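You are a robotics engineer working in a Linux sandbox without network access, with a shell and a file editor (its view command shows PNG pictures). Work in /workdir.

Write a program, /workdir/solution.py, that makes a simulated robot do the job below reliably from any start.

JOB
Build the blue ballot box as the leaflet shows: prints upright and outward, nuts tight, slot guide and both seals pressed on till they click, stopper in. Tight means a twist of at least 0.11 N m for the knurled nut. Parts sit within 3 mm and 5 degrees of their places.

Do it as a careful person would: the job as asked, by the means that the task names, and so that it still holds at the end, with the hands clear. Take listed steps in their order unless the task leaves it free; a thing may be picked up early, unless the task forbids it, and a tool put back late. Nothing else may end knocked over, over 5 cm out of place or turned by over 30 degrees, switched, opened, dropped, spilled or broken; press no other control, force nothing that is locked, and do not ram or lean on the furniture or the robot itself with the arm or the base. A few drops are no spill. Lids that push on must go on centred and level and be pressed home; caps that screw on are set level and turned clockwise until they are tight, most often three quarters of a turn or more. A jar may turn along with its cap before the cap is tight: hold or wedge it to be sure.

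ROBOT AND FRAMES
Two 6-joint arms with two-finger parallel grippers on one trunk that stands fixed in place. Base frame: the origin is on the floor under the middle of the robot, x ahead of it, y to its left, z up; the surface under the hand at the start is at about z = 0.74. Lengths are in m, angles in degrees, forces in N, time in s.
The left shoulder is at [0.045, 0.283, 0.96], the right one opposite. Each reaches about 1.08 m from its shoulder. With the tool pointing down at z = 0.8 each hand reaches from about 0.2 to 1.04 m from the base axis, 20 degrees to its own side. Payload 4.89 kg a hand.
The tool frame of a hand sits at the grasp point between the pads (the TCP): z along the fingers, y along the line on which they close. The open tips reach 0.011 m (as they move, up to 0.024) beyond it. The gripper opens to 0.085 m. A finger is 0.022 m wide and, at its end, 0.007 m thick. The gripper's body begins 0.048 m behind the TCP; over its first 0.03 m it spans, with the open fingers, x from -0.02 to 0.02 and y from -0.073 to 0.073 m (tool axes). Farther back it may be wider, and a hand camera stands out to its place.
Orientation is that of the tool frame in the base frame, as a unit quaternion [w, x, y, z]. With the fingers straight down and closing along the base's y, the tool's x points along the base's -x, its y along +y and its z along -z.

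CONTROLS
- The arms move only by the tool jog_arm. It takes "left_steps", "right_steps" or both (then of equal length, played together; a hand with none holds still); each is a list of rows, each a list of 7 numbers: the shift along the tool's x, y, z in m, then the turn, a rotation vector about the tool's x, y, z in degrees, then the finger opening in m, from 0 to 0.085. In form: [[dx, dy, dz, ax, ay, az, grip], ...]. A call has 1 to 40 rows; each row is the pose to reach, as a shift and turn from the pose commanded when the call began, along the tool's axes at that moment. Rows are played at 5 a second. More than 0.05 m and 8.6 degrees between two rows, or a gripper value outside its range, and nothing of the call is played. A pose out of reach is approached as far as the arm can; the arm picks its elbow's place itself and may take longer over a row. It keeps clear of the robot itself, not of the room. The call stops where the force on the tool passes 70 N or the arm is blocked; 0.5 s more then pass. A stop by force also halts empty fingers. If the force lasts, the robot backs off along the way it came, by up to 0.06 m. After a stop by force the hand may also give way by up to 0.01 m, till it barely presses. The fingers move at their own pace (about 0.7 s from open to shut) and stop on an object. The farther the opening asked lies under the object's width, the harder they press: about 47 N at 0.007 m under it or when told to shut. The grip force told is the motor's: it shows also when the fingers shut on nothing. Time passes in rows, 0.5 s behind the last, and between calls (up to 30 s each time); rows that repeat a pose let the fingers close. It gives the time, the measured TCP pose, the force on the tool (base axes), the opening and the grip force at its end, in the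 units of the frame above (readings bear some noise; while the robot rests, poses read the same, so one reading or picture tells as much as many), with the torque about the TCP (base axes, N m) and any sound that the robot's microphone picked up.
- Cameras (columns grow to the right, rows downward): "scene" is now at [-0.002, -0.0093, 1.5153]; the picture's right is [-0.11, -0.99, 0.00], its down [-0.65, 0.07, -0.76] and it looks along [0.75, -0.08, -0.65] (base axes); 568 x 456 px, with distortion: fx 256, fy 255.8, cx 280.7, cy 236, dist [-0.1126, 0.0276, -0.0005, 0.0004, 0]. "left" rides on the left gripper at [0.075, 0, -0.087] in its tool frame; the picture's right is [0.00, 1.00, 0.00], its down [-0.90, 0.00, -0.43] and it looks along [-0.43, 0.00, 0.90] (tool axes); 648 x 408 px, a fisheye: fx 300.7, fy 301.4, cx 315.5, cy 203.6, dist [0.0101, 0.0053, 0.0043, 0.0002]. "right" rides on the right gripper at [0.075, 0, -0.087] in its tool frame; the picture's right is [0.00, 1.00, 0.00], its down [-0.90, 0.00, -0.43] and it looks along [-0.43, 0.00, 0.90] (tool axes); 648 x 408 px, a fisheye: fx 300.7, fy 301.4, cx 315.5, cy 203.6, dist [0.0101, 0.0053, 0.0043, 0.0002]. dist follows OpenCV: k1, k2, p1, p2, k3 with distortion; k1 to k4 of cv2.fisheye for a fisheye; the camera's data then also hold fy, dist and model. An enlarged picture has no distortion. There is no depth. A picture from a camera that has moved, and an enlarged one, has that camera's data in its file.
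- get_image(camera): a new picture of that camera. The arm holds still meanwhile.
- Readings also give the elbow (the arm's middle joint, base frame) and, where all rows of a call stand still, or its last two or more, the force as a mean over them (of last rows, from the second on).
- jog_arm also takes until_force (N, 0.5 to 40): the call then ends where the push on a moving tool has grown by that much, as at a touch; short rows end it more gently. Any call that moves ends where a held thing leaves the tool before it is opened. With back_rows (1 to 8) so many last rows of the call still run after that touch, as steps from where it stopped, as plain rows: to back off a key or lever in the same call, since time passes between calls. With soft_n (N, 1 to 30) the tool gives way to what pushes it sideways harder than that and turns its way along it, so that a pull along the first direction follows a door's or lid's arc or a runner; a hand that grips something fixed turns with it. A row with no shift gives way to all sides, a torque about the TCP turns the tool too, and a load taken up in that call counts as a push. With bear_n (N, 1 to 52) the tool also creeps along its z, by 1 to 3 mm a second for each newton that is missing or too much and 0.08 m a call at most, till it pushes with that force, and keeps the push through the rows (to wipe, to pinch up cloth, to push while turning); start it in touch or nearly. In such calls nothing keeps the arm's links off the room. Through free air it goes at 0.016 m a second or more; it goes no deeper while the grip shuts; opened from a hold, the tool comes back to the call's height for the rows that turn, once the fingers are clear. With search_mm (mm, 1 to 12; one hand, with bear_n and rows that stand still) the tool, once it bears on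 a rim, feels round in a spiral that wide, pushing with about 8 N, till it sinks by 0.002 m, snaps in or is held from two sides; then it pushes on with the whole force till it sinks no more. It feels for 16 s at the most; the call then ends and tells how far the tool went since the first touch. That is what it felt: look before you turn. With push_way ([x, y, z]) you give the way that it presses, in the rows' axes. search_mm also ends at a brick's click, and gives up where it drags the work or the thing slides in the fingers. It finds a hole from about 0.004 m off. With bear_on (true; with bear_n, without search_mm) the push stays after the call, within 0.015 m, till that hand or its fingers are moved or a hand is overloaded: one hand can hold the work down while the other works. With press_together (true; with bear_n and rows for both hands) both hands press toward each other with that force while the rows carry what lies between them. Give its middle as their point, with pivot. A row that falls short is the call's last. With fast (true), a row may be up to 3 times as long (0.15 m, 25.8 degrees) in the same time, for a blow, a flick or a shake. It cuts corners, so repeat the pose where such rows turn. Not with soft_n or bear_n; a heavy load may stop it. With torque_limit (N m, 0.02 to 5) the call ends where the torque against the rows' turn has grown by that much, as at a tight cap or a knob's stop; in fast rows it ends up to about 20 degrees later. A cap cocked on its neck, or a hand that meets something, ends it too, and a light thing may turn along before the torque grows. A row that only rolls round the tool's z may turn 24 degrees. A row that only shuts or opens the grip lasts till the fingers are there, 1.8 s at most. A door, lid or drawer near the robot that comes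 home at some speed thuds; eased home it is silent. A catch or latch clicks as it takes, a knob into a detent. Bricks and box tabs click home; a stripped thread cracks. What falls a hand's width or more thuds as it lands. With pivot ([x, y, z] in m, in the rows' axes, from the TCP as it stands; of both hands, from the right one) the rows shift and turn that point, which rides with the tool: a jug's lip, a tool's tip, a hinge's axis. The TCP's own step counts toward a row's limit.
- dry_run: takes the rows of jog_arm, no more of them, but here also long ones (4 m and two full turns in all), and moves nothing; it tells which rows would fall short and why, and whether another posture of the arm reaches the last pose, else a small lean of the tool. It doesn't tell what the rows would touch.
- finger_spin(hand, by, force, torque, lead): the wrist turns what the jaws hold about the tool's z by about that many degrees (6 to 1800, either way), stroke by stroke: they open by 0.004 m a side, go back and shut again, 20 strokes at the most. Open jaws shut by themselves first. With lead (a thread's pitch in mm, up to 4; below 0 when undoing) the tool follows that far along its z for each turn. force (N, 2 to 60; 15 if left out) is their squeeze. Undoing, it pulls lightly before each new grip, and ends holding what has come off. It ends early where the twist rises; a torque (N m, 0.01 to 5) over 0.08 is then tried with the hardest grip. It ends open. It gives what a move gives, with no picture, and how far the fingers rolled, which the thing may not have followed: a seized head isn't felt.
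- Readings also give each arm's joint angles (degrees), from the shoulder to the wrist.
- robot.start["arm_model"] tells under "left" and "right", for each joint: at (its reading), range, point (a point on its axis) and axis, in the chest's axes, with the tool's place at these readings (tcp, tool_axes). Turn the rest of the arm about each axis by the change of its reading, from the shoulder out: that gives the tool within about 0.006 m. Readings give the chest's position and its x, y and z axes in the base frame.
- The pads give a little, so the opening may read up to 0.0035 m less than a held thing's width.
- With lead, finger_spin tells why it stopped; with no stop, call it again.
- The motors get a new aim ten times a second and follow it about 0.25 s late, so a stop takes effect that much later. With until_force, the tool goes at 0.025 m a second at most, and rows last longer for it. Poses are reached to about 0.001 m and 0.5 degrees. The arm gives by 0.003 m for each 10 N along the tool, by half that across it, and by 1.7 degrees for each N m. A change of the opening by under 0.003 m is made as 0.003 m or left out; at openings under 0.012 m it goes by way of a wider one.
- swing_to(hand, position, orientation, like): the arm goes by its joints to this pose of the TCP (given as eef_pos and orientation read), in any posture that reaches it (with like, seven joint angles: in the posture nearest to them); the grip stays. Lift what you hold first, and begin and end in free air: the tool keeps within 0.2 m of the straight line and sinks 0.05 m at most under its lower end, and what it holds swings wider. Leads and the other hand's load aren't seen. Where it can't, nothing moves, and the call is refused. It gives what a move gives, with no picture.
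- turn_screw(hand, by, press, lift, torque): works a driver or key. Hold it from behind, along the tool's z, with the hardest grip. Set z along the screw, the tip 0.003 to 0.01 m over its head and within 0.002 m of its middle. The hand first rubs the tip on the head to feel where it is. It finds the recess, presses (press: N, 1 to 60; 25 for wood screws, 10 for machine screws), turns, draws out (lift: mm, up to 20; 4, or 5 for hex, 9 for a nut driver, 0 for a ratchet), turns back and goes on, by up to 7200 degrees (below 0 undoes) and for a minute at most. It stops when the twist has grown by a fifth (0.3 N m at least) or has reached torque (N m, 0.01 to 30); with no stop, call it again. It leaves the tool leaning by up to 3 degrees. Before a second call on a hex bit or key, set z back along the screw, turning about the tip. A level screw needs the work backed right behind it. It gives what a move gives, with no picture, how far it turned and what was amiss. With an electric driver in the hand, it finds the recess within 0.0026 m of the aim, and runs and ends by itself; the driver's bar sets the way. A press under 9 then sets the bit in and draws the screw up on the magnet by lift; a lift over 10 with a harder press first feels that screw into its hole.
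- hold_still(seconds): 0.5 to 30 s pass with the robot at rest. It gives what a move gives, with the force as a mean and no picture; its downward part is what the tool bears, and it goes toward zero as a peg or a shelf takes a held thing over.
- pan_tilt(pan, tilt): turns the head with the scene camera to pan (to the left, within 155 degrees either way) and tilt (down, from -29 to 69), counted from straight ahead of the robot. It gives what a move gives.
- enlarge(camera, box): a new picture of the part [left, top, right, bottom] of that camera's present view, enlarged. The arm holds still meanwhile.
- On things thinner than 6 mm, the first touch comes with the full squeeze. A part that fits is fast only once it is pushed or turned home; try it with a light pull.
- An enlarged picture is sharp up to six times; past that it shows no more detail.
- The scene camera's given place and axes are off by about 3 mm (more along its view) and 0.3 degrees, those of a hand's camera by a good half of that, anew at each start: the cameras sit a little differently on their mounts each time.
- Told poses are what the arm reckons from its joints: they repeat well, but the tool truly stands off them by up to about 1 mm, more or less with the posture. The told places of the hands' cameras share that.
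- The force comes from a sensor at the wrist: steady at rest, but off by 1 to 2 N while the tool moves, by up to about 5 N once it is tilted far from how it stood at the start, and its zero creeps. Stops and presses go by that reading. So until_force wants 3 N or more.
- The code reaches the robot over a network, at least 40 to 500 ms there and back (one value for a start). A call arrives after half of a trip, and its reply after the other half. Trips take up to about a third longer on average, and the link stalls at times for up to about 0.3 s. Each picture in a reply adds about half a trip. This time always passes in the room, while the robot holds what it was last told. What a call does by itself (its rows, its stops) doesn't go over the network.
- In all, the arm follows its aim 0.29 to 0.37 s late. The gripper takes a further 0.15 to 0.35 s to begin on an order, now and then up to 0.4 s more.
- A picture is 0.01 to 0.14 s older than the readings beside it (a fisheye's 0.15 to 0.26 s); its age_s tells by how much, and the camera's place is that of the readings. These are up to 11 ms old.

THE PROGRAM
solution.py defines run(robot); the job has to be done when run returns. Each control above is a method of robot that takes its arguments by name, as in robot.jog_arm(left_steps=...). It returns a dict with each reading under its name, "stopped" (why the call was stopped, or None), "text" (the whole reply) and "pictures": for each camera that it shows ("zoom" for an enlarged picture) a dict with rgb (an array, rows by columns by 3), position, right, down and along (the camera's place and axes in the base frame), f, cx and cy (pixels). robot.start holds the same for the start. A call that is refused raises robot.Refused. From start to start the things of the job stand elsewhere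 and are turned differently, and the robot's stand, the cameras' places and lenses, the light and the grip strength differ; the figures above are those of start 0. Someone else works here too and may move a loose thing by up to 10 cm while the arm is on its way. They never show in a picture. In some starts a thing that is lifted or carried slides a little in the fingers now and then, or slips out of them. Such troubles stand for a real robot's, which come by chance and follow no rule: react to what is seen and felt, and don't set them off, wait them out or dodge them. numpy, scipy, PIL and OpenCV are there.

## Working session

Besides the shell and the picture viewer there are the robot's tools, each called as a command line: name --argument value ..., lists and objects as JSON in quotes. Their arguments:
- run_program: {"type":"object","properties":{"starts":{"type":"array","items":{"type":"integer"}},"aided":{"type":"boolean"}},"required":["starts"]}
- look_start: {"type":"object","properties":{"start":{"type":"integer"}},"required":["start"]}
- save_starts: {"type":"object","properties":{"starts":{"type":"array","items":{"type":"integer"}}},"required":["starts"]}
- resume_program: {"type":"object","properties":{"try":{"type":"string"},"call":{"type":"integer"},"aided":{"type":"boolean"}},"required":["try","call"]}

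Start 0 reads:
clock: 0.0
left_eef_pos: [0.6767, 0.2169, 1.0066]
left_orientation: [-0.001, 0.0, 1.0, 0.0]
left_contact_force: [0.0, 0.0, 0.0]
left_wrist_torque: [0.0, 0.0, 0.0]
left_finger_gap: 0.0851
left_grasp_force: 0.1
left_joint angles: [6.3, 21.9, 0.0, 83.8, 105.6, 90.0, 6.3]
left_elbow: [0.2161, 0.3958, 1.354]
right_eef_pos: [0.6429, -0.3424, 0.9984]
right_orientation: [0.0, -0.001, 1.0, 0.0]
right_contact_force: [0.0, 0.0, 0.0]
right_wrist_torque: [0.0, 0.0, 0.0]
right_finger_gap: 0.0851
right_grasp_force: 0.0
right_joint angles: [-5.6, 14.1, 0.0, 95.6, 109.7, 90.0, -5.6]
right_elbow: [0.1641, -0.423, 1.3721]
chest position: [0.0001, -0.0001, 0.96]
chest axes: [[1.0, 0.0004, 0.0], [-0.0004, 1.0, 0.0], [0.0, 0.0, 1.0]]
head pan, tilt: [-6.3, 40.7]
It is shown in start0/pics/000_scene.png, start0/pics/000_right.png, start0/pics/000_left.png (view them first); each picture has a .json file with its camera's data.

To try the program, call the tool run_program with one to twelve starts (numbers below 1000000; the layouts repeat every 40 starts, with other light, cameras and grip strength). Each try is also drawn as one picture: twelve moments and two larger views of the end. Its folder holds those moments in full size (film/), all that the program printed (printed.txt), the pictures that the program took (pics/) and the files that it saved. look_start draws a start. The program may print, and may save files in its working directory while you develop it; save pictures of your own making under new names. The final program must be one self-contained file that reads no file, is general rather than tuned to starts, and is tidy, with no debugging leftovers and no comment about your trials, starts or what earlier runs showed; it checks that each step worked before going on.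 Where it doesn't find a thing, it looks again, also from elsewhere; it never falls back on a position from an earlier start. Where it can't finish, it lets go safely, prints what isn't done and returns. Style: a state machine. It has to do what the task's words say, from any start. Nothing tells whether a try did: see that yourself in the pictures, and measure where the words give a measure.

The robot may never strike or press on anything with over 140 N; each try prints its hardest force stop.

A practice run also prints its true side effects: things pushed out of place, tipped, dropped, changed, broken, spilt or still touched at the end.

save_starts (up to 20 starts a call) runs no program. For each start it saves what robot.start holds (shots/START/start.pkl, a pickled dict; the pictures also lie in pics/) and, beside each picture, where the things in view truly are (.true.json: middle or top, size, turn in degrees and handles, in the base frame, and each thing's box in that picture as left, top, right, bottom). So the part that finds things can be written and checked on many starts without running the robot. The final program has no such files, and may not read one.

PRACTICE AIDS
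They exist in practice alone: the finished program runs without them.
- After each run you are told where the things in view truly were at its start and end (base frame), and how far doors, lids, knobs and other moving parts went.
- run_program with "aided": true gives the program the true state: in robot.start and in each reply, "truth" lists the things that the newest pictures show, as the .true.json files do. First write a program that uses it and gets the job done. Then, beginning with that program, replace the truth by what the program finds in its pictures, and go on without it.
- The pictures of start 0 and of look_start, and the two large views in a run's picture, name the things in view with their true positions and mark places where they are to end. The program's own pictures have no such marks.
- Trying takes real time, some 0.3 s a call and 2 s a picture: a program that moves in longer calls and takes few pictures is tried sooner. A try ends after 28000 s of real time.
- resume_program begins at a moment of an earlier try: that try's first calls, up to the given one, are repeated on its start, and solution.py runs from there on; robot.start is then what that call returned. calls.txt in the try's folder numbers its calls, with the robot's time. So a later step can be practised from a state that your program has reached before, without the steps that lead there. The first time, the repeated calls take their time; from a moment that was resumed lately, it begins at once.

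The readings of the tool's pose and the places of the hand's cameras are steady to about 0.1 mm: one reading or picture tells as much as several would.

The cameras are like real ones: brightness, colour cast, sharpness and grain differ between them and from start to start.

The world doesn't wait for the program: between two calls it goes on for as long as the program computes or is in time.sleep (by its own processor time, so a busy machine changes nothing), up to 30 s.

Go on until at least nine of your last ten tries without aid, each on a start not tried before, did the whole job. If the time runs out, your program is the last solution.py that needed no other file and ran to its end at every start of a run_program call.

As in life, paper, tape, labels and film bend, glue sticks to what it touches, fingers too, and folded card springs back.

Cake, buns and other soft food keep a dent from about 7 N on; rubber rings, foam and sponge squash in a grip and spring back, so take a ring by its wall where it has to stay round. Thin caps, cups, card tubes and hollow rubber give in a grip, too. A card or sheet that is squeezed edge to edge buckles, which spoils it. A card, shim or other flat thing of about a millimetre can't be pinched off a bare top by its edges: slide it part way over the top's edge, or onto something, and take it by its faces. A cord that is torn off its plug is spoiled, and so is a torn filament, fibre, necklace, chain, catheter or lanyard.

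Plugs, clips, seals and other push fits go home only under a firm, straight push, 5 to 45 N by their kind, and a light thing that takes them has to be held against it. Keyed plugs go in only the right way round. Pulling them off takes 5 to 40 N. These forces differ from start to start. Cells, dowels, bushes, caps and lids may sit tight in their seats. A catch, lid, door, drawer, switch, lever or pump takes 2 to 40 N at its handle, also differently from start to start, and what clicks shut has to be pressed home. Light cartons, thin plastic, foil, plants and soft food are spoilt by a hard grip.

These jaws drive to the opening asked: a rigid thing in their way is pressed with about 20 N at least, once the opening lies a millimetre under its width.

```bash
cd /workdir; ls -laR . | head -50; cat start0/pics/*.json
```

```text
.:
total 16
drwxr-xr-x  4 agent agent 4096 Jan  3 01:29 .
drwxr-xr-x 22 root  root  4096 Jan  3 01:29 ..
drwxr-xr-x  2 agent agent 4096 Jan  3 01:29 pics
drwxr-xr-x  3 agent agent 4096 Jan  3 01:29 start0

./pics:
total 8
drwxr-xr-x 2 agent agent 4096 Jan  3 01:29 .
drwxr-xr-x 4 agent agent 4096 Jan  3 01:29 ..

./start0:
total 12
drwxr-xr-x 3 agent agent 4096 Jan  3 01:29 .
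drwxr-xr-x 4 agent agent 4096 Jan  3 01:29 ..
drwxr-xr-x 2 agent agent 4096 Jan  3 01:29 pics

./start0/pics:
total 1028
drwxr-xr-x 2 agent agent   4096 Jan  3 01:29 .
drwxr-xr-x 3 agent agent   4096 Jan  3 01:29 ..
-rw-r--r-- 1 agent agent    263 Jan  1  1970 000_left.json
-rw-r--r-- 1 agent agent 326443 Jan  1  1970 000_left.png
-rw-r--r-- 1 agent agent    269 Jan  1  1970 000_right.json
-rw-r--r-- 1 agent agent 390222 Jan  1  1970 000_right.png
-rw-r--r-- 1 agent agent    277 Jan  1  1970 000_scene.json
-rw-r--r-- 1 agent agent 309151 Jan  1  1970 000_scene.png
{"position": [0.6012, 0.2166, 1.0925], "right": [0.0005, 1.0, -0.001], "down": [0.9028, 0.0, 0.43], "along": [0.43, -0.0011, -0.9028], "f": 300.7, "cx": 315.5, "cy": 203.6, "fy": 301.4, "dist": [0.0101, 0.0053, 0.0043, 0.0002], "model": "fisheye", "age_s": 0.212}{"position": [0.5688, -0.3432, 1.0862], "right": [-0.0, 1.0, -0.0011], "down": [0.9022, 0.0004, 0.4313], "along": [0.4313, -0.0009, -0.9022], "f": 300.7, "cx": 315.5, "cy": 203.6, "fy": 301.4, "dist": [0.0101, 0.0053, 0.0043, 0.0002], "model": "fisheye", "age_s": 0.23}{"position": [-0.002, -0.0093, 1.5153], "right": [-0.1091, -0.994, 0.0], "down": [-0.6477, 0.0711, -0.7585], "along": [0.754, -0.0827, -0.6516], "f": 256.0, "cx": 280.7, "cy": 236.0, "fy": 255.8, "dist": [-0.1126, 0.0276, -0.0005, 0.0004, 0], "model": "radial", "age_s": 0.021}
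```

View /workdir/start0/pics/000_scene.png

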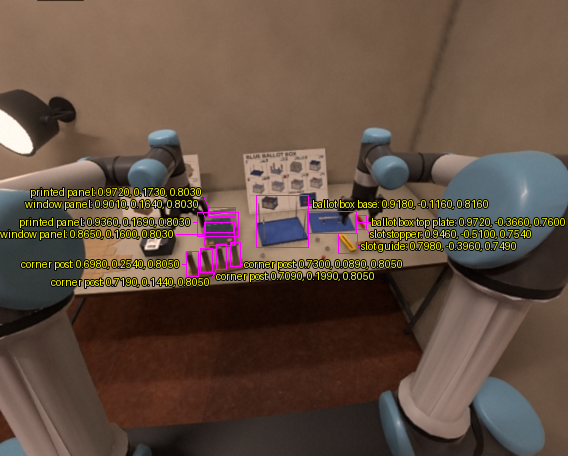

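View /workdir/start0/pics/000_right.png

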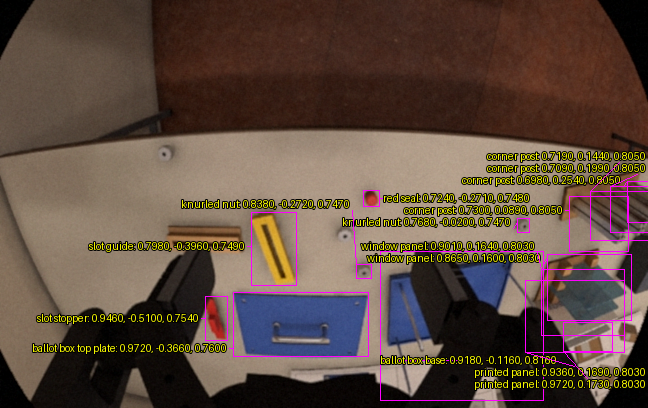

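View /workdir/start0/pics/000_left.png

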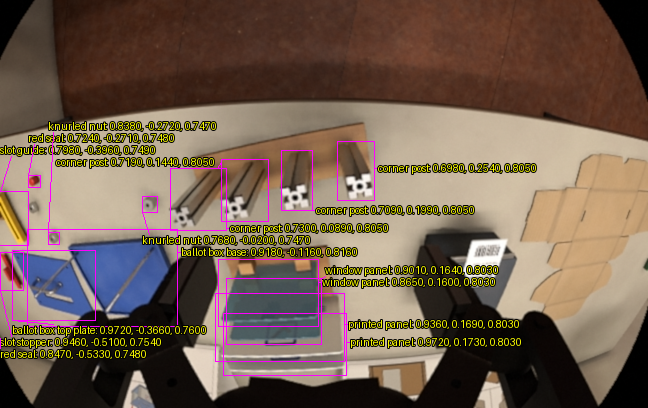

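save_starts --starts '[0,1,2,3,4,5,6,7,8,9,10,11,12,13,14,15,16,17,18,19]'

```text
shots/0: start.pkl, pics/000_scene.true.json, pics/000_right.true.json, pics/000_left.true.json
shots/1: start.pkl, pics/000_scene.true.json, pics/000_right.true.json, pics/000_left.true.json
shots/2: start.pkl, pics/000_scene.true.json, pics/000_right.true.json, pics/000_left.true.json
shots/3: start.pkl, pics/000_scene.true.json, pics/000_right.true.json, pics/000_left.true.json
shots/4: start.pkl, pics/000_scene.true.json, pics/000_right.true.json, pics/000_left.true.json
shots/5: start.pkl, pics/000_scene.true.json, pics/000_right.true.json, pics/000_left.true.json
shots/6: start.pkl, pics/000_scene.true.json, pics/000_right.true.json, pics/000_left.true.json
shots/7: start.pkl, pics/000_scene.true.json, pics/000_right.true.json, pics/000_left.true.json
shots/8: start.pkl, pics/000_scene.true.json, pics/000_right.true.json, pics/000_left.true.json
shots/9: start.pkl, pics/000_scene.true.json, pics/000_right.true.json, pics/000_left.true.json
shots/10: start.pkl, pics/000_scene.true.json, pics/000_right.true.json, pics/000_left.true.json
shots/11: start.pkl, pics/000_scene.true.json, pics/000_right.true.json, pics/000_left.true.json
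shots/12: start.pkl, pics/000_scene.true.json, pics/000_right.true.json, pics/000_left.true.json
shots/13: start.pkl, pics/000_scene.true.json, pics/000_right.true.json, pics/000_left.true.json
shots/14: start.pkl, pics/000_scene.true.json, pics/000_right.true.json, pics/000_left.true.json
shots/15: start.pkl, pics/000_scene.true.json, pics/000_right.true.json, pics/000_left.true.json
shots/16: start.pkl, pics/000_scene.true.json, pics/000_right.true.json, pics/000_left.true.json
shots/17: start.pkl, pics/000_scene.true.json, pics/000_right.true.json, pics/000_left.true.json
shots/18: start.pkl, pics/000_scene.true.json, pics/000_right.true.json, pics/000_left.true.json
shots/19: start.pkl, pics/000_scene.true.json, pics/000_right.true.json, pics/000_left.true.json
```

```bash
cd /workdir; nproc; free -g; python3 -c "import numpy, scipy, cv2, PIL; print(numpy.__version__, scipy.__version__, cv2.__version__, PIL.__version__)"; python3 --version; pip list 2>/dev/null | head -50
```

```text
2
               total        used        free      shared  buff/cache   available
Mem:               3           0           3           0           0           3
Swap:              0           0           0
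2.3.5 1.16.1 4.12.0 12.3.0
Python 3.13.15
```

```bash
cd /workdir; ls shots/0 shots/0/pics; cat shots/0/pics/000_scene.true.json; echo; cat shots/0/pics/000_right.true.json; echo; python3 -c "
import pickle
d=pickle.load(open('shots/0/start.pkl','rb'))
for k,v in d.items():
    if k=='pictures':
        for c,p in v.items(): print(c,{kk:(vv if kk!='rgb' else vv.shape) for kk,vv in p.items()})
    else: print(k,repr(v))
"
```

```text
shots/0:
pics
start.pkl

shots/0/pics:
000_left.json
000_left.png
000_left.true.json
000_right.json
000_right.png
000_right.true.json
000_scene.json
000_scene.png
000_scene.true.json
{"time_s": 0.0, "things": [{"name": "ballot box base", "centre": [0.918, -0.116, 0.816], "size": [0.211, 0.161, 0.152], "yaw": -83.0, "tilt": 0, "foot_top_z": [0.74, 0.892], "box": [256, 195, 308, 247]}, {"name": "corner post", "centre": [0.698, 0.254, 0.805], "size": [0.022, 0.022, 0.11], "yaw": -79.0, "tilt": 0, "foot_top_z": [0.75, 0.86], "box": [186, 251, 198, 276]}, {"name": "corner post", "centre": [0.709, 0.199, 0.805], "size": [0.022, 0.022, 0.11], "yaw": -79.0, "tilt": 0, "foot_top_z": [0.75, 0.86], "box": [200, 248, 212, 272]}, {"name": "corner post", "centre": [0.719, 0.144, 0.805], "size": [0.022, 0.022, 0.11], "yaw": -79.0, "tilt": 0, "foot_top_z": [0.75, 0.86], "box": [216, 244, 226, 269]}, {"name": "corner post", "centre": [0.73, 0.089, 0.805], "size": [0.022, 0.022, 0.11], "yaw": -79.0, "tilt": 0, "foot_top_z": [0.75, 0.86], "box": [230, 242, 240, 266]}, {"name": "window panel", "centre": [0.865, 0.16, 0.803], "size": [0.116, 0.003, 0.109], "yaw": -83.0, "tilt": 0, "foot_top_z": [0.748, 0.857], "box": [204, 222, 234, 245]}, {"name": "window panel", "centre": [0.901, 0.164, 0.803], "size": [0.116, 0.003, 0.109], "yaw": -83.0, "tilt": 0, "foot_top_z":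 [0.748, 0.857], "box": [205, 217, 233, 232]}, {"name": "printed panel", "centre": [0.936, 0.169, 0.803], "size": [0.166, 0.003, 0.109], "yaw": -83.0, "tilt": 0, "foot_top_z": [0.748, 0.857], "box": [197, 212, 238, 236]}, {"name": "printed panel", "centre": [0.972, 0.173, 0.803], "size": [0.166, 0.003, 0.109], "yaw": -83.0, "tilt": 0, "foot_top_z": [0.748, 0.857], "box": [208, 207, 235, 216]}, {"name": "ballot box top plate", "centre": [0.972, -0.366, 0.76], "size": [0.211, 0.161, 0.041], "yaw": 89.0, "tilt": 0, "foot_top_z": [0.74, 0.781], "handles": [[0.958, -0.366, 0.774]], "box": [307, 211, 356, 233]}, {"name": "slot stopper", "centre": [0.946, -0.51, 0.754], "size": [0.1, 0.018, 0.028], "yaw": 1.0, "tilt": 0, "foot_top_z": [0.74, 0.768], "box": [355, 215, 366, 229]}, {"name": "slot guide", "centre": [0.798, -0.396, 0.749], "size": [0.11, 0.028, 0.019], "yaw": -167.0, "tilt": 0, "foot_top_z": [0.74, 0.759], "box": [338, 233, 357, 253]}, {"name": "knurled nut", "centre": [0.768, -0.02, 0.747], "size": [0.02, 0.02, 0.014], "yaw": -22.0, "tilt": 0, "foot_top_z": [0.74, 0.754]}, {"name": "red seal", "centre": [0.724, -0.271, 0.748], "size": [0.016, 0.016, 0.017], "yaw": 46.0, "tilt": 0, "foot_top_z": [0.74, 0.757]}, {"name": "knurled nut", "centre": [0.838, -0.272, 0.747], "size": [0.02, 0.02, 0.014], "yaw": 56.0, "tilt": 0, "foot_top_z": [0.74, 0.754]}, {"name": "red seal", "centre": [0.847, -0.533, 0.748], "size": [0.016, 0.016, 0.017], "yaw": -142.0, "tilt": 0, "foot_top_z": [0.74, 0.757]}]}
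{"time_s": 0.0, "things": [{"name": "ballot box base", "centre": [0.918, -0.116, 0.816], "size": [0.211, 0.161, 0.152], "yaw": -83.0, "tilt": 0, "foot_top_z": [0.74, 0.892], "box": [380, 251, 543, 400]}, {"name": "corner post", "centre": [0.698, 0.254, 0.805], "size": [0.022, 0.022, 0.11], "yaw": -79.0, "tilt": 0, "foot_top_z": [0.75, 0.86], "box": [627, 181, 667, 222]}, {"name": "corner post", "centre": [0.709, 0.199, 0.805], "size": [0.022, 0.022, 0.11], "yaw": -79.0, "tilt": 0, "foot_top_z": [0.75, 0.86], "box": [610, 186, 664, 232]}, {"name": "corner post", "centre": [0.719, 0.144, 0.805], "size": [0.022, 0.022, 0.11], "yaw": -79.0, "tilt": 0, "foot_top_z": [0.75, 0.86], "box": [590, 191, 648, 240]}, {"name": "corner post", "centre": [0.73, 0.089, 0.805], "size": [0.022, 0.022, 0.11], "yaw": -79.0, "tilt": 0, "foot_top_z": [0.75, 0.86], "box": [569, 196, 628, 251]}, {"name": "window panel", "centre": [0.865, 0.16, 0.803], "size": [0.116, 0.003, 0.109], "yaw": -83.0, "tilt": 0, "foot_top_z": [0.748, 0.857], "box": [547, 254, 631, 320]}, {"name": "window panel", "centre": [0.901, 0.164, 0.803], "size": [0.116, 0.003, 0.109], "yaw": -83.0, "tilt": 0, "foot_top_z": [0.748, 0.857], "box": [541, 269, 624, 335]}, {"name": "printed panel", "centre": [0.936, 0.169, 0.803], "size": [0.166, 0.003, 0.109], "yaw": -83.0, "tilt": 0, "foot_top_z": [0.748, 0.857], "box": [525, 280, 624, 352]}, {"name": "printed panel", "centre": [0.972, 0.173, 0.803], "size": [0.166, 0.003, 0.109], "yaw": -83.0, "tilt": 0, "foot_top_z": [0.748, 0.857], "box": [563, 322, 612, 351]}, {"name": "ballot box top plate", "centre": [0.972, -0.366, 0.76], "size": [0.211, 0.161, 0.041], "yaw": 89.0, "tilt": 0, "foot_top_z": [0.74, 0.781], "handles": [[0.958, -0.366, 0.774]], "box": [233, 292, 368, 356]}, {"name":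 "slot stopper", "centre": [0.946, -0.51, 0.754], "size": [0.1, 0.018, 0.028], "yaw": 1.0, "tilt": 0, "foot_top_z": [0.74, 0.768], "box": [205, 296, 227, 340]}, {"name": "slot guide", "centre": [0.798, -0.396, 0.749], "size": [0.11, 0.028, 0.019], "yaw": -167.0, "tilt": 0, "foot_top_z": [0.74, 0.759], "box": [251, 212, 296, 285]}, {"name": "knurled nut", "centre": [0.768, -0.02, 0.747], "size": [0.02, 0.02, 0.014], "yaw": -22.0, "tilt": 0, "foot_top_z": [0.74, 0.754], "box": [517, 218, 529, 232]}, {"name": "red seal", "centre": [0.724, -0.271, 0.748], "size": [0.016, 0.016, 0.017], "yaw": 46.0, "tilt": 0, "foot_top_z": [0.74, 0.757], "box": [363, 190, 379, 206]}, {"name": "knurled nut", "centre": [0.838, -0.272, 0.747], "size": [0.02, 0.02, 0.014], "yaw": 56.0, "tilt": 0, "foot_top_z": [0.74, 0.754], "box": [356, 264, 371, 278]}, {"name": "red seal", "centre": [0.847, -0.533, 0.748], "size": [0.016, 0.016, 0.017], "yaw": -142.0, "tilt": 0, "foot_top_z": [0.74, 0.757]}]}
stopped None
text 'clock: 0.0\nleft_eef_pos: [0.6767, 0.2169, 1.0066]\nleft_orientation: [-0.001, 0.0, 1.0, 0.0]\nleft_contact_force: [0.0, 0.0, 0.0]\nleft_wrist_torque: [0.0, 0.0, 0.0]\nleft_finger_gap: 0.0851\nleft_grasp_force: 0.1\nleft_joint angles: [6.3, 21.9, 0.0, 83.8, 105.6, 90.0, 6.3]\nleft_elbow: [0.2161, 0.3958, 1.354]\nright_eef_pos: [0.6429, -0.3424, 0.9984]\nright_orientation: [0.0, -0.001, 1.0, 0.0]\nright_contact_force: [0.0, 0.0, 0.0]\nright_wrist_torque: [0.0, 0.0, 0.0]\nright_finger_gap: 0.0851\nright_grasp_force: 0.0\nright_joint angles: [-5.6, 14.1, 0.0, 95.6, 109.7, 90.0, -5.6]\nright_elbow: [0.1641, -0.423, 1.3721]\nchest position: [0.0001, -0.0001, 0.96]\nchest axes: [[1.0, 0.0004, 0.0], [-0.0004, 1.0, 0.0], [0.0, 0.0, 1.0]]\nhead pan, tilt: [-6.3, 40.7]'
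clock 0.0
left_eef_pos [0.6767, 0.2169, 1.0066]
left_orientation [-0.001, 0.0, 1.0, 0.0]
left_contact_force [0.0, 0.0, 0.0]
left_wrist_torque [0.0, 0.0, 0.0]
left_finger_gap 0.0851
left_grasp_force 0.1
left_joint angles [6.3, 21.9, 0.0, 83.8, 105.6, 90.0, 6.3]
left_elbow [0.2161, 0.3958, 1.354]
right_eef_pos [0.6429, -0.3424, 0.9984]
right_orientation [0.0, -0.001, 1.0, 0.0]
right_contact_force [0.0, 0.0, 0.0]
right_wrist_torque [0.0, 0.0, 0.0]
right_finger_gap 0.0851
right_grasp_force 0.0
right_joint angles [-5.6, 14.1, 0.0, 95.6, 109.7, 90.0, -5.6]
right_elbow [0.1641, -0.423, 1.3721]
chest position [0.0001, -0.0001, 0.96]
chest axes [[1.0, 0.0004, 0.0], [-0.0004, 1.0, 0.0], [0.0, 0.0, 1.0]]
head pan, tilt [-6.3, 40.7]
scene {'position': array([-0.002 , -0.0093,  1.5153]), 'right': array([-0.1091, -0.994 ,  0.    ]), 'down': array([-0.6477,  0.0711, -0.7585]), 'along': array([ 0.754 , -0.0827, -0.6516]), 'f': 256.0, 'cx': 280.7, 'cy': 236.0, 'fy': 255.8, 'dist': array([-0.1126,  0.0276, -0.0005,  0.0004,  0.    ]), 'model': 'radial', 'age_s': 0.021, 'rgb': (456, 568, 3)}
right {'position': array([ 0.5688, -0.3432,  1.0862]), 'right': array([-0.    ,  1.    , -0.0011]), 'down': array([9.022e-01, 4.000e-04, 4.313e-01]), 'along': array([ 4.313e-01, -9.000e-04, -9.022e-01]), 'f': 300.7, 'cx': 315.5, 'cy': 203.6, 'fy': 301.4, 'dist': array([0.0101, 0.0053, 0.0043, 0.0002]), 'model': 'fisheye', 'age_s': 0.23, 'rgb': (408, 648, 3)}
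left {'position': array([0.6012, 0.2166, 1.0925]), 'right': array([ 5.e-04,  1.e+00, -1.e-03]), 'down': array([0.9028, 0.    , 0.43  ]), 'along': array([ 0.43  , -0.0011, -0.9028]), 'f': 300.7, 'cx': 315.5, 'cy': 203.6, 'fy': 301.4, 'dist': array([0.0101, 0.0053, 0.0043, 0.0002]), 'model': 'fisheye', 'age_s': 0.212, 'rgb': (408, 648, 3)}
arm_model {'left': {'at': [6.34, 21.88, 0.0, 83.77, 105.57, 90.02, 6.34], 'range': [[-170.0, 170.0], [-95.0, 112.0], [0.0, 0.0], [2.0, 164.0], [-66.0, 273.0], [-170.0, 170.0], [-175.0, 175.0]], 'point': [[0.06, 0.42, 0.0], [0.0448, 0.2828, 0.0], [0.0448, 0.2828, 0.0], [0.2166, 0.3956, 0.3944], [0.5918, 0.3539, 0.2887], [0.5778, 0.2277, 0.2887], [0.677, 0.2167, 0.1885]], 'axis': [[0.0, 0.0, -1.0], [0.1104, 0.9939, 0.0], [0.0, 0.0, 0.0], [0.1104, 0.9939, 0.0], [-0.1104, -0.9939, 0.0], [0.9939, -0.1104, -0.0015], [0.0014, -0.0004, 1.0]], 'slides': [False, False, False, False, False, False, False], 'tcp': [0.6768, 0.2167, 0.0465], 'tool_axes': [[-1.0, 0.0, 0.0014], [0.0, 1.0, 0.0004], [-0.0014, 0.0004, -1.0]]}, 'right': {'at': [-5.62, 14.06, 0.0, 95.61, 109.69, 89.99, -5.65], 'range': [[-170.0, 170.0], [-95.0, 112.0], [0.0, 0.0], [2.0, 164.0], [-66.0, 273.0], [-170.0, 170.0], [-175.0, 175.0]], 'point': [[0.06, -0.42, 0.0], [0.0735, -0.2827, 0.0], [0.0735, -0.2827, 0.0], [0.1635, -0.4231, 0.4123], [0.5308, -0.4593, 0.2803], [0.5432, -0.3329, 0.2803], [0.6428, -0.3426, 0.1803]], 'axis': [[0.0, 0.0, 1.0], [0.0978, 0.9952, 0.0], [0.0, 0.0, 0.0], [0.0978, 0.9952, 0.0], [-0.0978, -0.9952, 0.0], [-0.9952, 0.0978, -0.0002], [0.0002, 0.0002, -1.0]], 'slides': [False, False, False, False, False, False, False], 'tcp': [0.6428, -0.3426, 0.0382], 'tool_axes': [[-1.0, -0.0006, -0.0002], [-0.0006, 1.0, 0.0002], [0.0002, 0.0002, -1.0]]}}
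```

save_starts --starts '[20,21,22,23,24,25,26,27,28,29,30,31,32,33,34,35,36,37,38,39]'

```text
shots/20: start.pkl, pics/000_scene.true.json, pics/000_right.true.json, pics/000_left.true.json
shots/21: start.pkl, pics/000_scene.true.json, pics/000_right.true.json, pics/000_left.true.json
shots/22: start.pkl, pics/000_scene.true.json, pics/000_right.true.json, pics/000_left.true.json
shots/23: start.pkl, pics/000_scene.true.json, pics/000_right.true.json, pics/000_left.true.json
shots/24: start.pkl, pics/000_scene.true.json, pics/000_right.true.json, pics/000_left.true.json
shots/25: start.pkl, pics/000_scene.true.json, pics/000_right.true.json, pics/000_left.true.json
shots/26: start.pkl, pics/000_scene.true.json, pics/000_right.true.json, pics/000_left.true.json
shots/27: start.pkl, pics/000_scene.true.json, pics/000_right.true.json, pics/000_left.true.json
shots/28: start.pkl, pics/000_scene.true.json, pics/000_right.true.json, pics/000_left.true.json
shots/29: start.pkl, pics/000_scene.true.json, pics/000_right.true.json, pics/000_left.true.json
shots/30: start.pkl, pics/000_scene.true.json, pics/000_right.true.json, pics/000_left.true.json
shots/31: start.pkl, pics/000_scene.true.json, pics/000_right.true.json, pics/000_left.true.json
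shots/32: start.pkl, pics/000_scene.true.json, pics/000_right.true.json, pics/000_left.true.json
shots/33: start.pkl, pics/000_scene.true.json, pics/000_right.true.json, pics/000_left.true.json
shots/34: start.pkl, pics/000_scene.true.json, pics/000_right.true.json, pics/000_left.true.json
shots/35: start.pkl, pics/000_scene.true.json, pics/000_right.true.json, pics/000_left.true.json
shots/36: start.pkl, pics/000_scene.true.json, pics/000_right.true.json, pics/000_left.true.json
shots/37: start.pkl, pics/000_scene.true.json, pics/000_right.true.json, pics/000_left.true.json
shots/38: start.pkl, pics/000_scene.true.json, pics/000_right.true.json, pics/000_left.true.json
shots/39: start.pkl, pics/000_scene.true.json, pics/000_right.true.json, pics/000_left.true.json
```

```bash
cd /workdir; cat > solution.py <<'EOF'
from PIL import Image
def run(robot):
    def save(r, n):
        for c,p in r["pictures"].items():
            print(n, c, p['rgb'].shape, {k:v for k,v in p.items() if k!='rgb'})
    r = robot.enlarge(camera="scene", box=[236,140,336,215]); save(r,'a'); print(r['text'])
    r = robot.enlarge(camera="scene", box=[240,185,380,275]); save(r,'a')
    r = robot.enlarge(camera="scene", box=[170,190,270,285]); save(r,'a')
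    r = robot.enlarge(camera="right", box=[190,180,400,370]); save(r,'a')
    r = robot.enlarge(camera="left", box=[160,120,400,390]); save(r,'a')
EOF
python3 - <<'EOF'
import json,glob
for s in range(40):
    th={}
    allt=[]
    for c in ['scene','left','right']:
        for t in json.load(open(f'/workdir/shots/{s}/pics/000_{c}.true.json'))['things']:
            k=(t['name'],tuple(t['centre']))
            if k not in th: th[k]=t
    print('---',s,len(th))
    if s<6:
      for k,t in th.items(): print('  ',t['name'],t['centre'],t['size'],t['yaw'],t['tilt'],t.get('handles',''))
EOF
```

```text
--- 0 16
   ballot box base [0.918, -0.116, 0.816] [0.211, 0.161, 0.152] -83.0 0 
   corner post [0.698, 0.254, 0.805] [0.022, 0.022, 0.11] -79.0 0 
   corner post [0.709, 0.199, 0.805] [0.022, 0.022, 0.11] -79.0 0 
   corner post [0.719, 0.144, 0.805] [0.022, 0.022, 0.11] -79.0 0 
   corner post [0.73, 0.089, 0.805] [0.022, 0.022, 0.11] -79.0 0 
   window panel [0.865, 0.16, 0.803] [0.116, 0.003, 0.109] -83.0 0 
   window panel [0.901, 0.164, 0.803] [0.116, 0.003, 0.109] -83.0 0 
   printed panel [0.936, 0.169, 0.803] [0.166, 0.003, 0.109] -83.0 0 
   printed panel [0.972, 0.173, 0.803] [0.166, 0.003, 0.109] -83.0 0 
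   ballot box top plate [0.972, -0.366, 0.76] [0.211, 0.161, 0.041] 89.0 0 [[0.958, -0.366, 0.774]]
   slot stopper [0.946, -0.51, 0.754] [0.1, 0.018, 0.028] 1.0 0 
   slot guide [0.798, -0.396, 0.749] [0.11, 0.028, 0.019] -167.0 0 
   knurled nut [0.768, -0.02, 0.747] [0.02, 0.02, 0.014] -22.0 0 
   red seal [0.724, -0.271, 0.748] [0.016, 0.016, 0.017] 46.0 0 
   knurled nut [0.838, -0.272, 0.747] [0.02, 0.02, 0.014] 56.0 0 
   red seal [0.847, -0.533, 0.748] [0.016, 0.016, 0.017] -142.0 0 
--- 1 16
   ballot box base [0.878, -0.181, 0.816] [0.211, 0.161, 0.152] 65.0 0 
   corner post [0.723, 0.221, 0.805] [0.022, 0.022, 0.11] -81.0 0 
   corner post [0.732, 0.166, 0.805] [0.022, 0.022, 0.11] -81.0 0 
   corner post [0.741, 0.111, 0.805] [0.022, 0.022, 0.11] -81.0 0 
   corner post [0.749, 0.055, 0.805] [0.022, 0.022, 0.11] -81.0 0 
   window panel [0.846, 0.06, 0.803] [0.116, 0.003, 0.109] -91.0 0 
   window panel [0.882, 0.059, 0.803] [0.116, 0.003, 0.109] -91.0 0 
   printed panel [0.918, 0.059, 0.803] [0.166, 0.003, 0.109] -91.0 0 
   printed panel [0.954, 0.058, 0.803] [0.166, 0.003, 0.109] -91.0 0 
   ballot box top plate [0.977, -0.486, 0.76] [0.211, 0.161, 0.041] -75.0 0 [[0.991, -0.482, 0.774]]
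   slot stopper [0.71, -0.667, 0.754] [0.1, 0.018, 0.028] 71.0 0 
   slot guide [0.782, -0.423, 0.749] [0.11, 0.028, 0.019] 180.0 0 
   knurled nut [0.705, -0.142, 0.747] [0.02, 0.02, 0.014] -156.0 0 
   red seal [0.717, -0.271, 0.748] [0.016, 0.016, 0.017] 67.0 0 
   knurled nut [0.714, -0.488, 0.747] [0.02, 0.02, 0.014] 47.0 0 
   red seal [0.886, -0.674, 0.748] [0.016, 0.016, 0.017] 69.0 0 
--- 2 16
   ballot box base [0.875, -0.224, 0.816] [0.211, 0.161, 0.152] 118.0 0 
   corner post [0.767, 0.155, 0.805] [0.022, 0.022, 0.11] -94.0 0 
   corner post [0.763, 0.099, 0.805] [0.022, 0.022, 0.11] -94.0 0 
   corner post [0.76, 0.043, 0.805] [0.022, 0.022, 0.11] -94.0 0 
   corner post [0.757, -0.012, 0.805] [0.022, 0.022, 0.11] -94.0 0 
   window panel [0.839, 0.068, 0.803] [0.116, 0.003, 0.109] -89.0 0 
   window panel [0.875, 0.069, 0.803] [0.116, 0.003, 0.109] -89.0 0 
   printed panel [0.911, 0.069, 0.803] [0.166, 0.003, 0.109] -89.0 0 
   printed panel [0.947, 0.07, 0.803] [0.166, 0.003, 0.109] -89.0 0 
   ballot box top plate [1.032, -0.585, 0.76] [0.211, 0.161, 0.041] -99.0 0 [[1.045, -0.587, 0.774]]
   slot stopper [0.704, -0.468, 0.754] [0.1, 0.018, 0.028] -118.0 0 
   slot guide [0.847, -0.481, 0.749] [0.11, 0.028, 0.019] 178.0 0 
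   knurled nut [0.874, -0.418, 0.747] [0.02, 0.02, 0.014] -57.0 0 
   red seal [0.682, -0.659, 0.748] [0.016, 0.016, 0.017] 11.0 0 
   knurled nut [0.737, -0.66, 0.747] [0.02, 0.02, 0.014] 76.0 0 
   red seal [0.691, -0.566, 0.748] [0.016, 0.016, 0.017] 45.0 0 
--- 3 16
   ballot box base [0.787, -0.103, 0.816] [0.211, 0.161, 0.152] 21.0 0 
   corner post [0.701, 0.232, 0.805] [0.022, 0.022, 0.11] -108.0 0 
   corner post [0.683, 0.179, 0.805] [0.022, 0.022, 0.11] -108.0 0 
   corner post [0.666, 0.126, 0.805] [0.022, 0.022, 0.11] -108.0 0 
   corner post [0.648, 0.073, 0.805] [0.022, 0.022, 0.11] -108.0 0 
   window panel [0.827, 0.175, 0.803] [0.116, 0.003, 0.109] -84.0 0 
   window panel [0.862, 0.179, 0.803] [0.116, 0.003, 0.109] -84.0 0 
   printed panel [0.898, 0.183, 0.803] [0.166, 0.003, 0.109] -84.0 0 
   printed panel [0.934, 0.187, 0.803] [0.166, 0.003, 0.109] -84.0 0 
   ballot box top plate [0.877, -0.408, 0.76] [0.211, 0.161, 0.041] -90.0 0 [[0.891, -0.408, 0.774]]
   slot stopper [0.63, -0.451, 0.754] [0.1, 0.018, 0.028] -103.0 0 
   slot guide [0.747, -0.305, 0.749] [0.11, 0.028, 0.019] -91.0 0 
   knurled nut [0.656, -0.369, 0.747] [0.02, 0.02, 0.014] -39.0 0 
   red seal [0.635, -0.284, 0.748] [0.016, 0.016, 0.017] -172.0 0 
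   knurled nut [0.61, -0.169, 0.747] [0.02, 0.02, 0.014] -155.0 0 
   red seal [0.762, -0.394, 0.748] [0.016, 0.016, 0.017] 88.0 0 
--- 4 16
   ballot box base [0.873, -0.125, 0.816] [0.211, 0.161, 0.152] -82.0 0 
   corner post [0.692, 0.156, 0.805] [0.022, 0.022, 0.11] -97.0 0 
   corner post [0.685, 0.1, 0.805] [0.022, 0.022, 0.11] -97.0 0 
   corner post [0.678, 0.044, 0.805] [0.022, 0.022, 0.11] -97.0 0 
   corner post [0.672, -0.011, 0.805] [0.022, 0.022, 0.11] -97.0 0 
   window panel [0.789, 0.163, 0.803] [0.116, 0.003, 0.109] -109.0 0 
   window panel [0.823, 0.151, 0.803] [0.116, 0.003, 0.109] -109.0 0 
   printed panel [0.857, 0.14, 0.803] [0.166, 0.003, 0.109] -109.0 0 
   printed panel [0.891, 0.128, 0.803] [0.166, 0.003, 0.109] -109.0 0 
   ballot box top plate [0.991, -0.499, 0.76] [0.211, 0.161, 0.041] 112.0 0 [[0.978, -0.504, 0.774]]
   slot stopper [0.806, -0.429, 0.754] [0.1, 0.018, 0.028] -66.0 0 
   slot guide [0.735, -0.285, 0.749] [0.11, 0.028, 0.019] 8.0 0 
   knurled nut [0.682, -0.492, 0.747] [0.02, 0.02, 0.014] 166.0 0 
   red seal [0.832, -0.278, 0.748] [0.016, 0.016, 0.017] 150.0 0 
   knurled nut [0.628, -0.35, 0.747] [0.02, 0.02, 0.014] 24.0 0 
   red seal [0.627, -0.606, 0.748] [0.016, 0.016, 0.017] 108.0 0 
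--- 5 16
   ballot box base [0.803, -0.182, 0.816] [0.211, 0.161, 0.152] -90.0 0 
   corner post [0.646, 0.18, 0.805] [0.022, 0.022, 0.11] -78.0 0 
   corner post [0.657, 0.126, 0.805] [0.022, 0.022, 0.11] -78.0 0 
   corner post [0.669, 0.071, 0.805] [0.022, 0.022, 0.11] -78.0 0 
   corner post [0.68, 0.016, 0.805] [0.022, 0.022, 0.11] -78.0 0 
   window panel [0.813, 0.032, 0.803] [0.116, 0.003, 0.109] -65.0 0 
   window panel [0.846, 0.048, 0.803] [0.116, 0.003, 0.109] -65.0 0 
   printed panel [0.879, 0.063, 0.803] [0.166, 0.003, 0.109] -65.0 0 
   printed panel [0.911, 0.078, 0.803] [0.166, 0.003, 0.109] -65.0 0 
   ballot box top plate [0.929, -0.561, 0.76] [0.211, 0.161, 0.041] 91.0 0 [[0.915, -0.561, 0.774]]
   slot stopper [0.682, -0.398, 0.754] [0.1, 0.018, 0.028] 79.0 0 
   slot guide [0.762, -0.386, 0.749] [0.11, 0.028, 0.019] 94.0 0 
   knurled nut [0.862, -0.347, 0.747] [0.02, 0.02, 0.014] -42.0 0 
   red seal [0.63, -0.451, 0.748] [0.016, 0.016, 0.017] -84.0 0 
   knurled nut [0.62, -0.068, 0.747] [0.02, 0.02, 0.014] -103.0 0 
   red seal [0.634, -0.384, 0.748] [0.016, 0.016, 0.017] -69.0 0 
--- 6 16
--- 7 16
--- 8 16
--- 9 16
--- 10 16
--- 11 16
--- 12 16
--- 13 16
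--- 14 16
--- 15 16
--- 16 16
--- 17 16
--- 18 16
--- 19 16
--- 20 16
--- 21 16
--- 22 16
--- 23 16
--- 24 16
--- 25 16
--- 26 16
--- 27 16
--- 28 16
--- 29 16
--- 30 16
--- 31 16
--- 32 16
--- 33 16
--- 34 16
--- 35 16
--- 36 16
--- 37 16
--- 38 16
--- 39 16
```

run_program --starts '[0]'

```text
start 0: the program ran to its end; ended at 2 s after 5 calls; force stops 0; side effects: none; picture: runs/003_start0/film.png
truly, at the start (base frame, m): ballot box base middle [0.918, -0.116, 0.816], turned -83.0 degrees; corner post middle [0.698, 0.254, 0.805], turned -79.0 degrees; corner post middle [0.709, 0.199, 0.805], turned -79.0 degrees; corner post middle [0.719, 0.144, 0.805], turned -79.0 degrees; corner post middle [0.73, 0.089, 0.805], turned -79.0 degrees; window panel middle [0.865, 0.16, 0.803], turned -83.0 degrees; window panel middle [0.901, 0.164, 0.803], turned -83.0 degrees; printed panel middle [0.936, 0.169, 0.803], turned -83.0 degrees; printed panel middle [0.972, 0.173, 0.803], turned -83.0 degrees; ballot box top plate middle [0.972, -0.366, 0.76], turned 89.0 degrees; slot stopper middle [0.946, -0.51, 0.754], turned 1.0 degrees; slot guide middle [0.798, -0.396, 0.749], turned -167.0 degrees; knurled nut middle [0.768, -0.02, 0.747], turned -22.0 degrees; red seal middle [0.724, -0.271, 0.748], turned 46.0 degrees; knurled nut middle [0.838, -0.272, 0.747], turned 56.0 degrees; red seal middle [0.847, -0.533, 0.748], turned -142.0 degrees
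truly, at the end (base frame, m): ballot box base middle [0.918, -0.116, 0.816], turned -83.0 degrees; corner post middle [0.698, 0.254, 0.805], turned -79.0 degrees; corner post middle [0.709, 0.199, 0.805], turned -79.0 degrees; corner post middle [0.719, 0.144, 0.805], turned -79.0 degrees; corner post middle [0.73, 0.089, 0.805], turned -79.0 degrees; window panel middle [0.865, 0.16, 0.803], turned -83.0 degrees; window panel middle [0.901, 0.164, 0.803], turned -83.0 degrees; printed panel middle [0.936, 0.169, 0.803], turned -83.0 degrees; printed panel middle [0.972, 0.173, 0.803], turned -83.0 degrees; ballot box top plate middle [0.972, -0.366, 0.76], turned 89.0 degrees; slot stopper middle [0.946, -0.51, 0.754], turned 1.0 degrees; slot guide middle [0.798, -0.396, 0.749], turned -167.0 degrees; knurled nut middle [0.768, -0.02, 0.747], turned -22.0 degrees; red seal middle [0.724, -0.271, 0.748], turned 46.0 degrees; knurled nut middle [0.838, -0.272, 0.747], turned 56.0 degrees; red seal middle [0.847, -0.533, 0.748], turned -142.0 degrees
a zoom (453, 568, 3) {'position': array([-0.0019, -0.0093,  1.5153]), 'right': array([-0.1095, -0.994 ,  0.    ]), 'down': array([-0.6477,  0.0714, -0.7585]), 'along': array([ 0.754 , -0.083 , -0.6516]), 'f': 1426.3, 'cx': 253.6, 'cy': 558.0, 'age_s': 0.028}
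5.57 times; it has an f, cx and cy of its own
a zoom (453, 568, 3) {'position': array([-0.0019, -0.0093,  1.5153]), 'right': array([-0.1095, -0.994 ,  0.    ]), 'down': array([-0.6477,  0.0714, -0.7585]), 'along': array([ 0.754 , -0.083 , -0.6516]), 'f': 1020.9, 'cx': 163.6, 'cy': 251.0, 'age_s': 0.045}
a zoom (453, 568, 3) {'position': array([-0.002 , -0.0093,  1.5153]), 'right': array([-0.1095, -0.994 ,  0.    ]), 'down': array([-0.6477,  0.0713, -0.7585]), 'along': array([ 0.754 , -0.083 , -0.6516]), 'f': 1190.3, 'cx': 573.0, 'cy': 219.0, 'age_s': 0.028}
a zoom (648, 648, 3) {'position': array([ 0.5687, -0.3435,  1.0862]), 'right': array([-1.0e-04,  1.0e+00, -1.1e-03]), 'down': array([9.022e-01, 5.000e-04, 4.313e-01]), 'along': array([ 4.313e-01, -9.000e-04, -9.022e-01]), 'f': 793.5, 'cx': 393.0, 'cy': 97.0, 'age_s': 0.223}
a zoom (648, 648, 3) {'position': array([0.6012, 0.2166, 1.0925]), 'right': array([ 5.e-04,  1.e+00, -1.e-03]), 'down': array([0.9028, 0.    , 0.4301]), 'along': array([ 0.4301, -0.0011, -0.9028]), 'f': 589.1, 'cx': 420.2, 'cy': 184.0, 'age_s': 0.211}
```

```bash
cd /workdir; ls -R runs/003_start0; cat runs/003_start0/calls.txt
```

```text
runs/003_start0:
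calls.txt
film
film.png
pics
printed.txt
solution.py

runs/003_start0/film:
00_0s.png
01_0s.png
02_0s.png
03_0s.png
04_0s.png
05_0s.png
06_2s.png
07_2s.png
08_2s.png
09_2s.png
10_2s.png
11_2s.png

runs/003_start0/pics:
000_left.json
000_left.png
000_right.json
000_right.png
000_scene.json
000_scene.png
001_zoom.json
001_zoom.png
002_zoom.json
002_zoom.png
003_zoom.json
003_zoom.png
004_zoom.json
004_zoom.png
005_zoom.json
005_zoom.png
1 0.1 s enlarge
2 0.5 s enlarge
3 0.8 s enlarge
4 1.2 s enlarge
5 1.5 s enlarge
```

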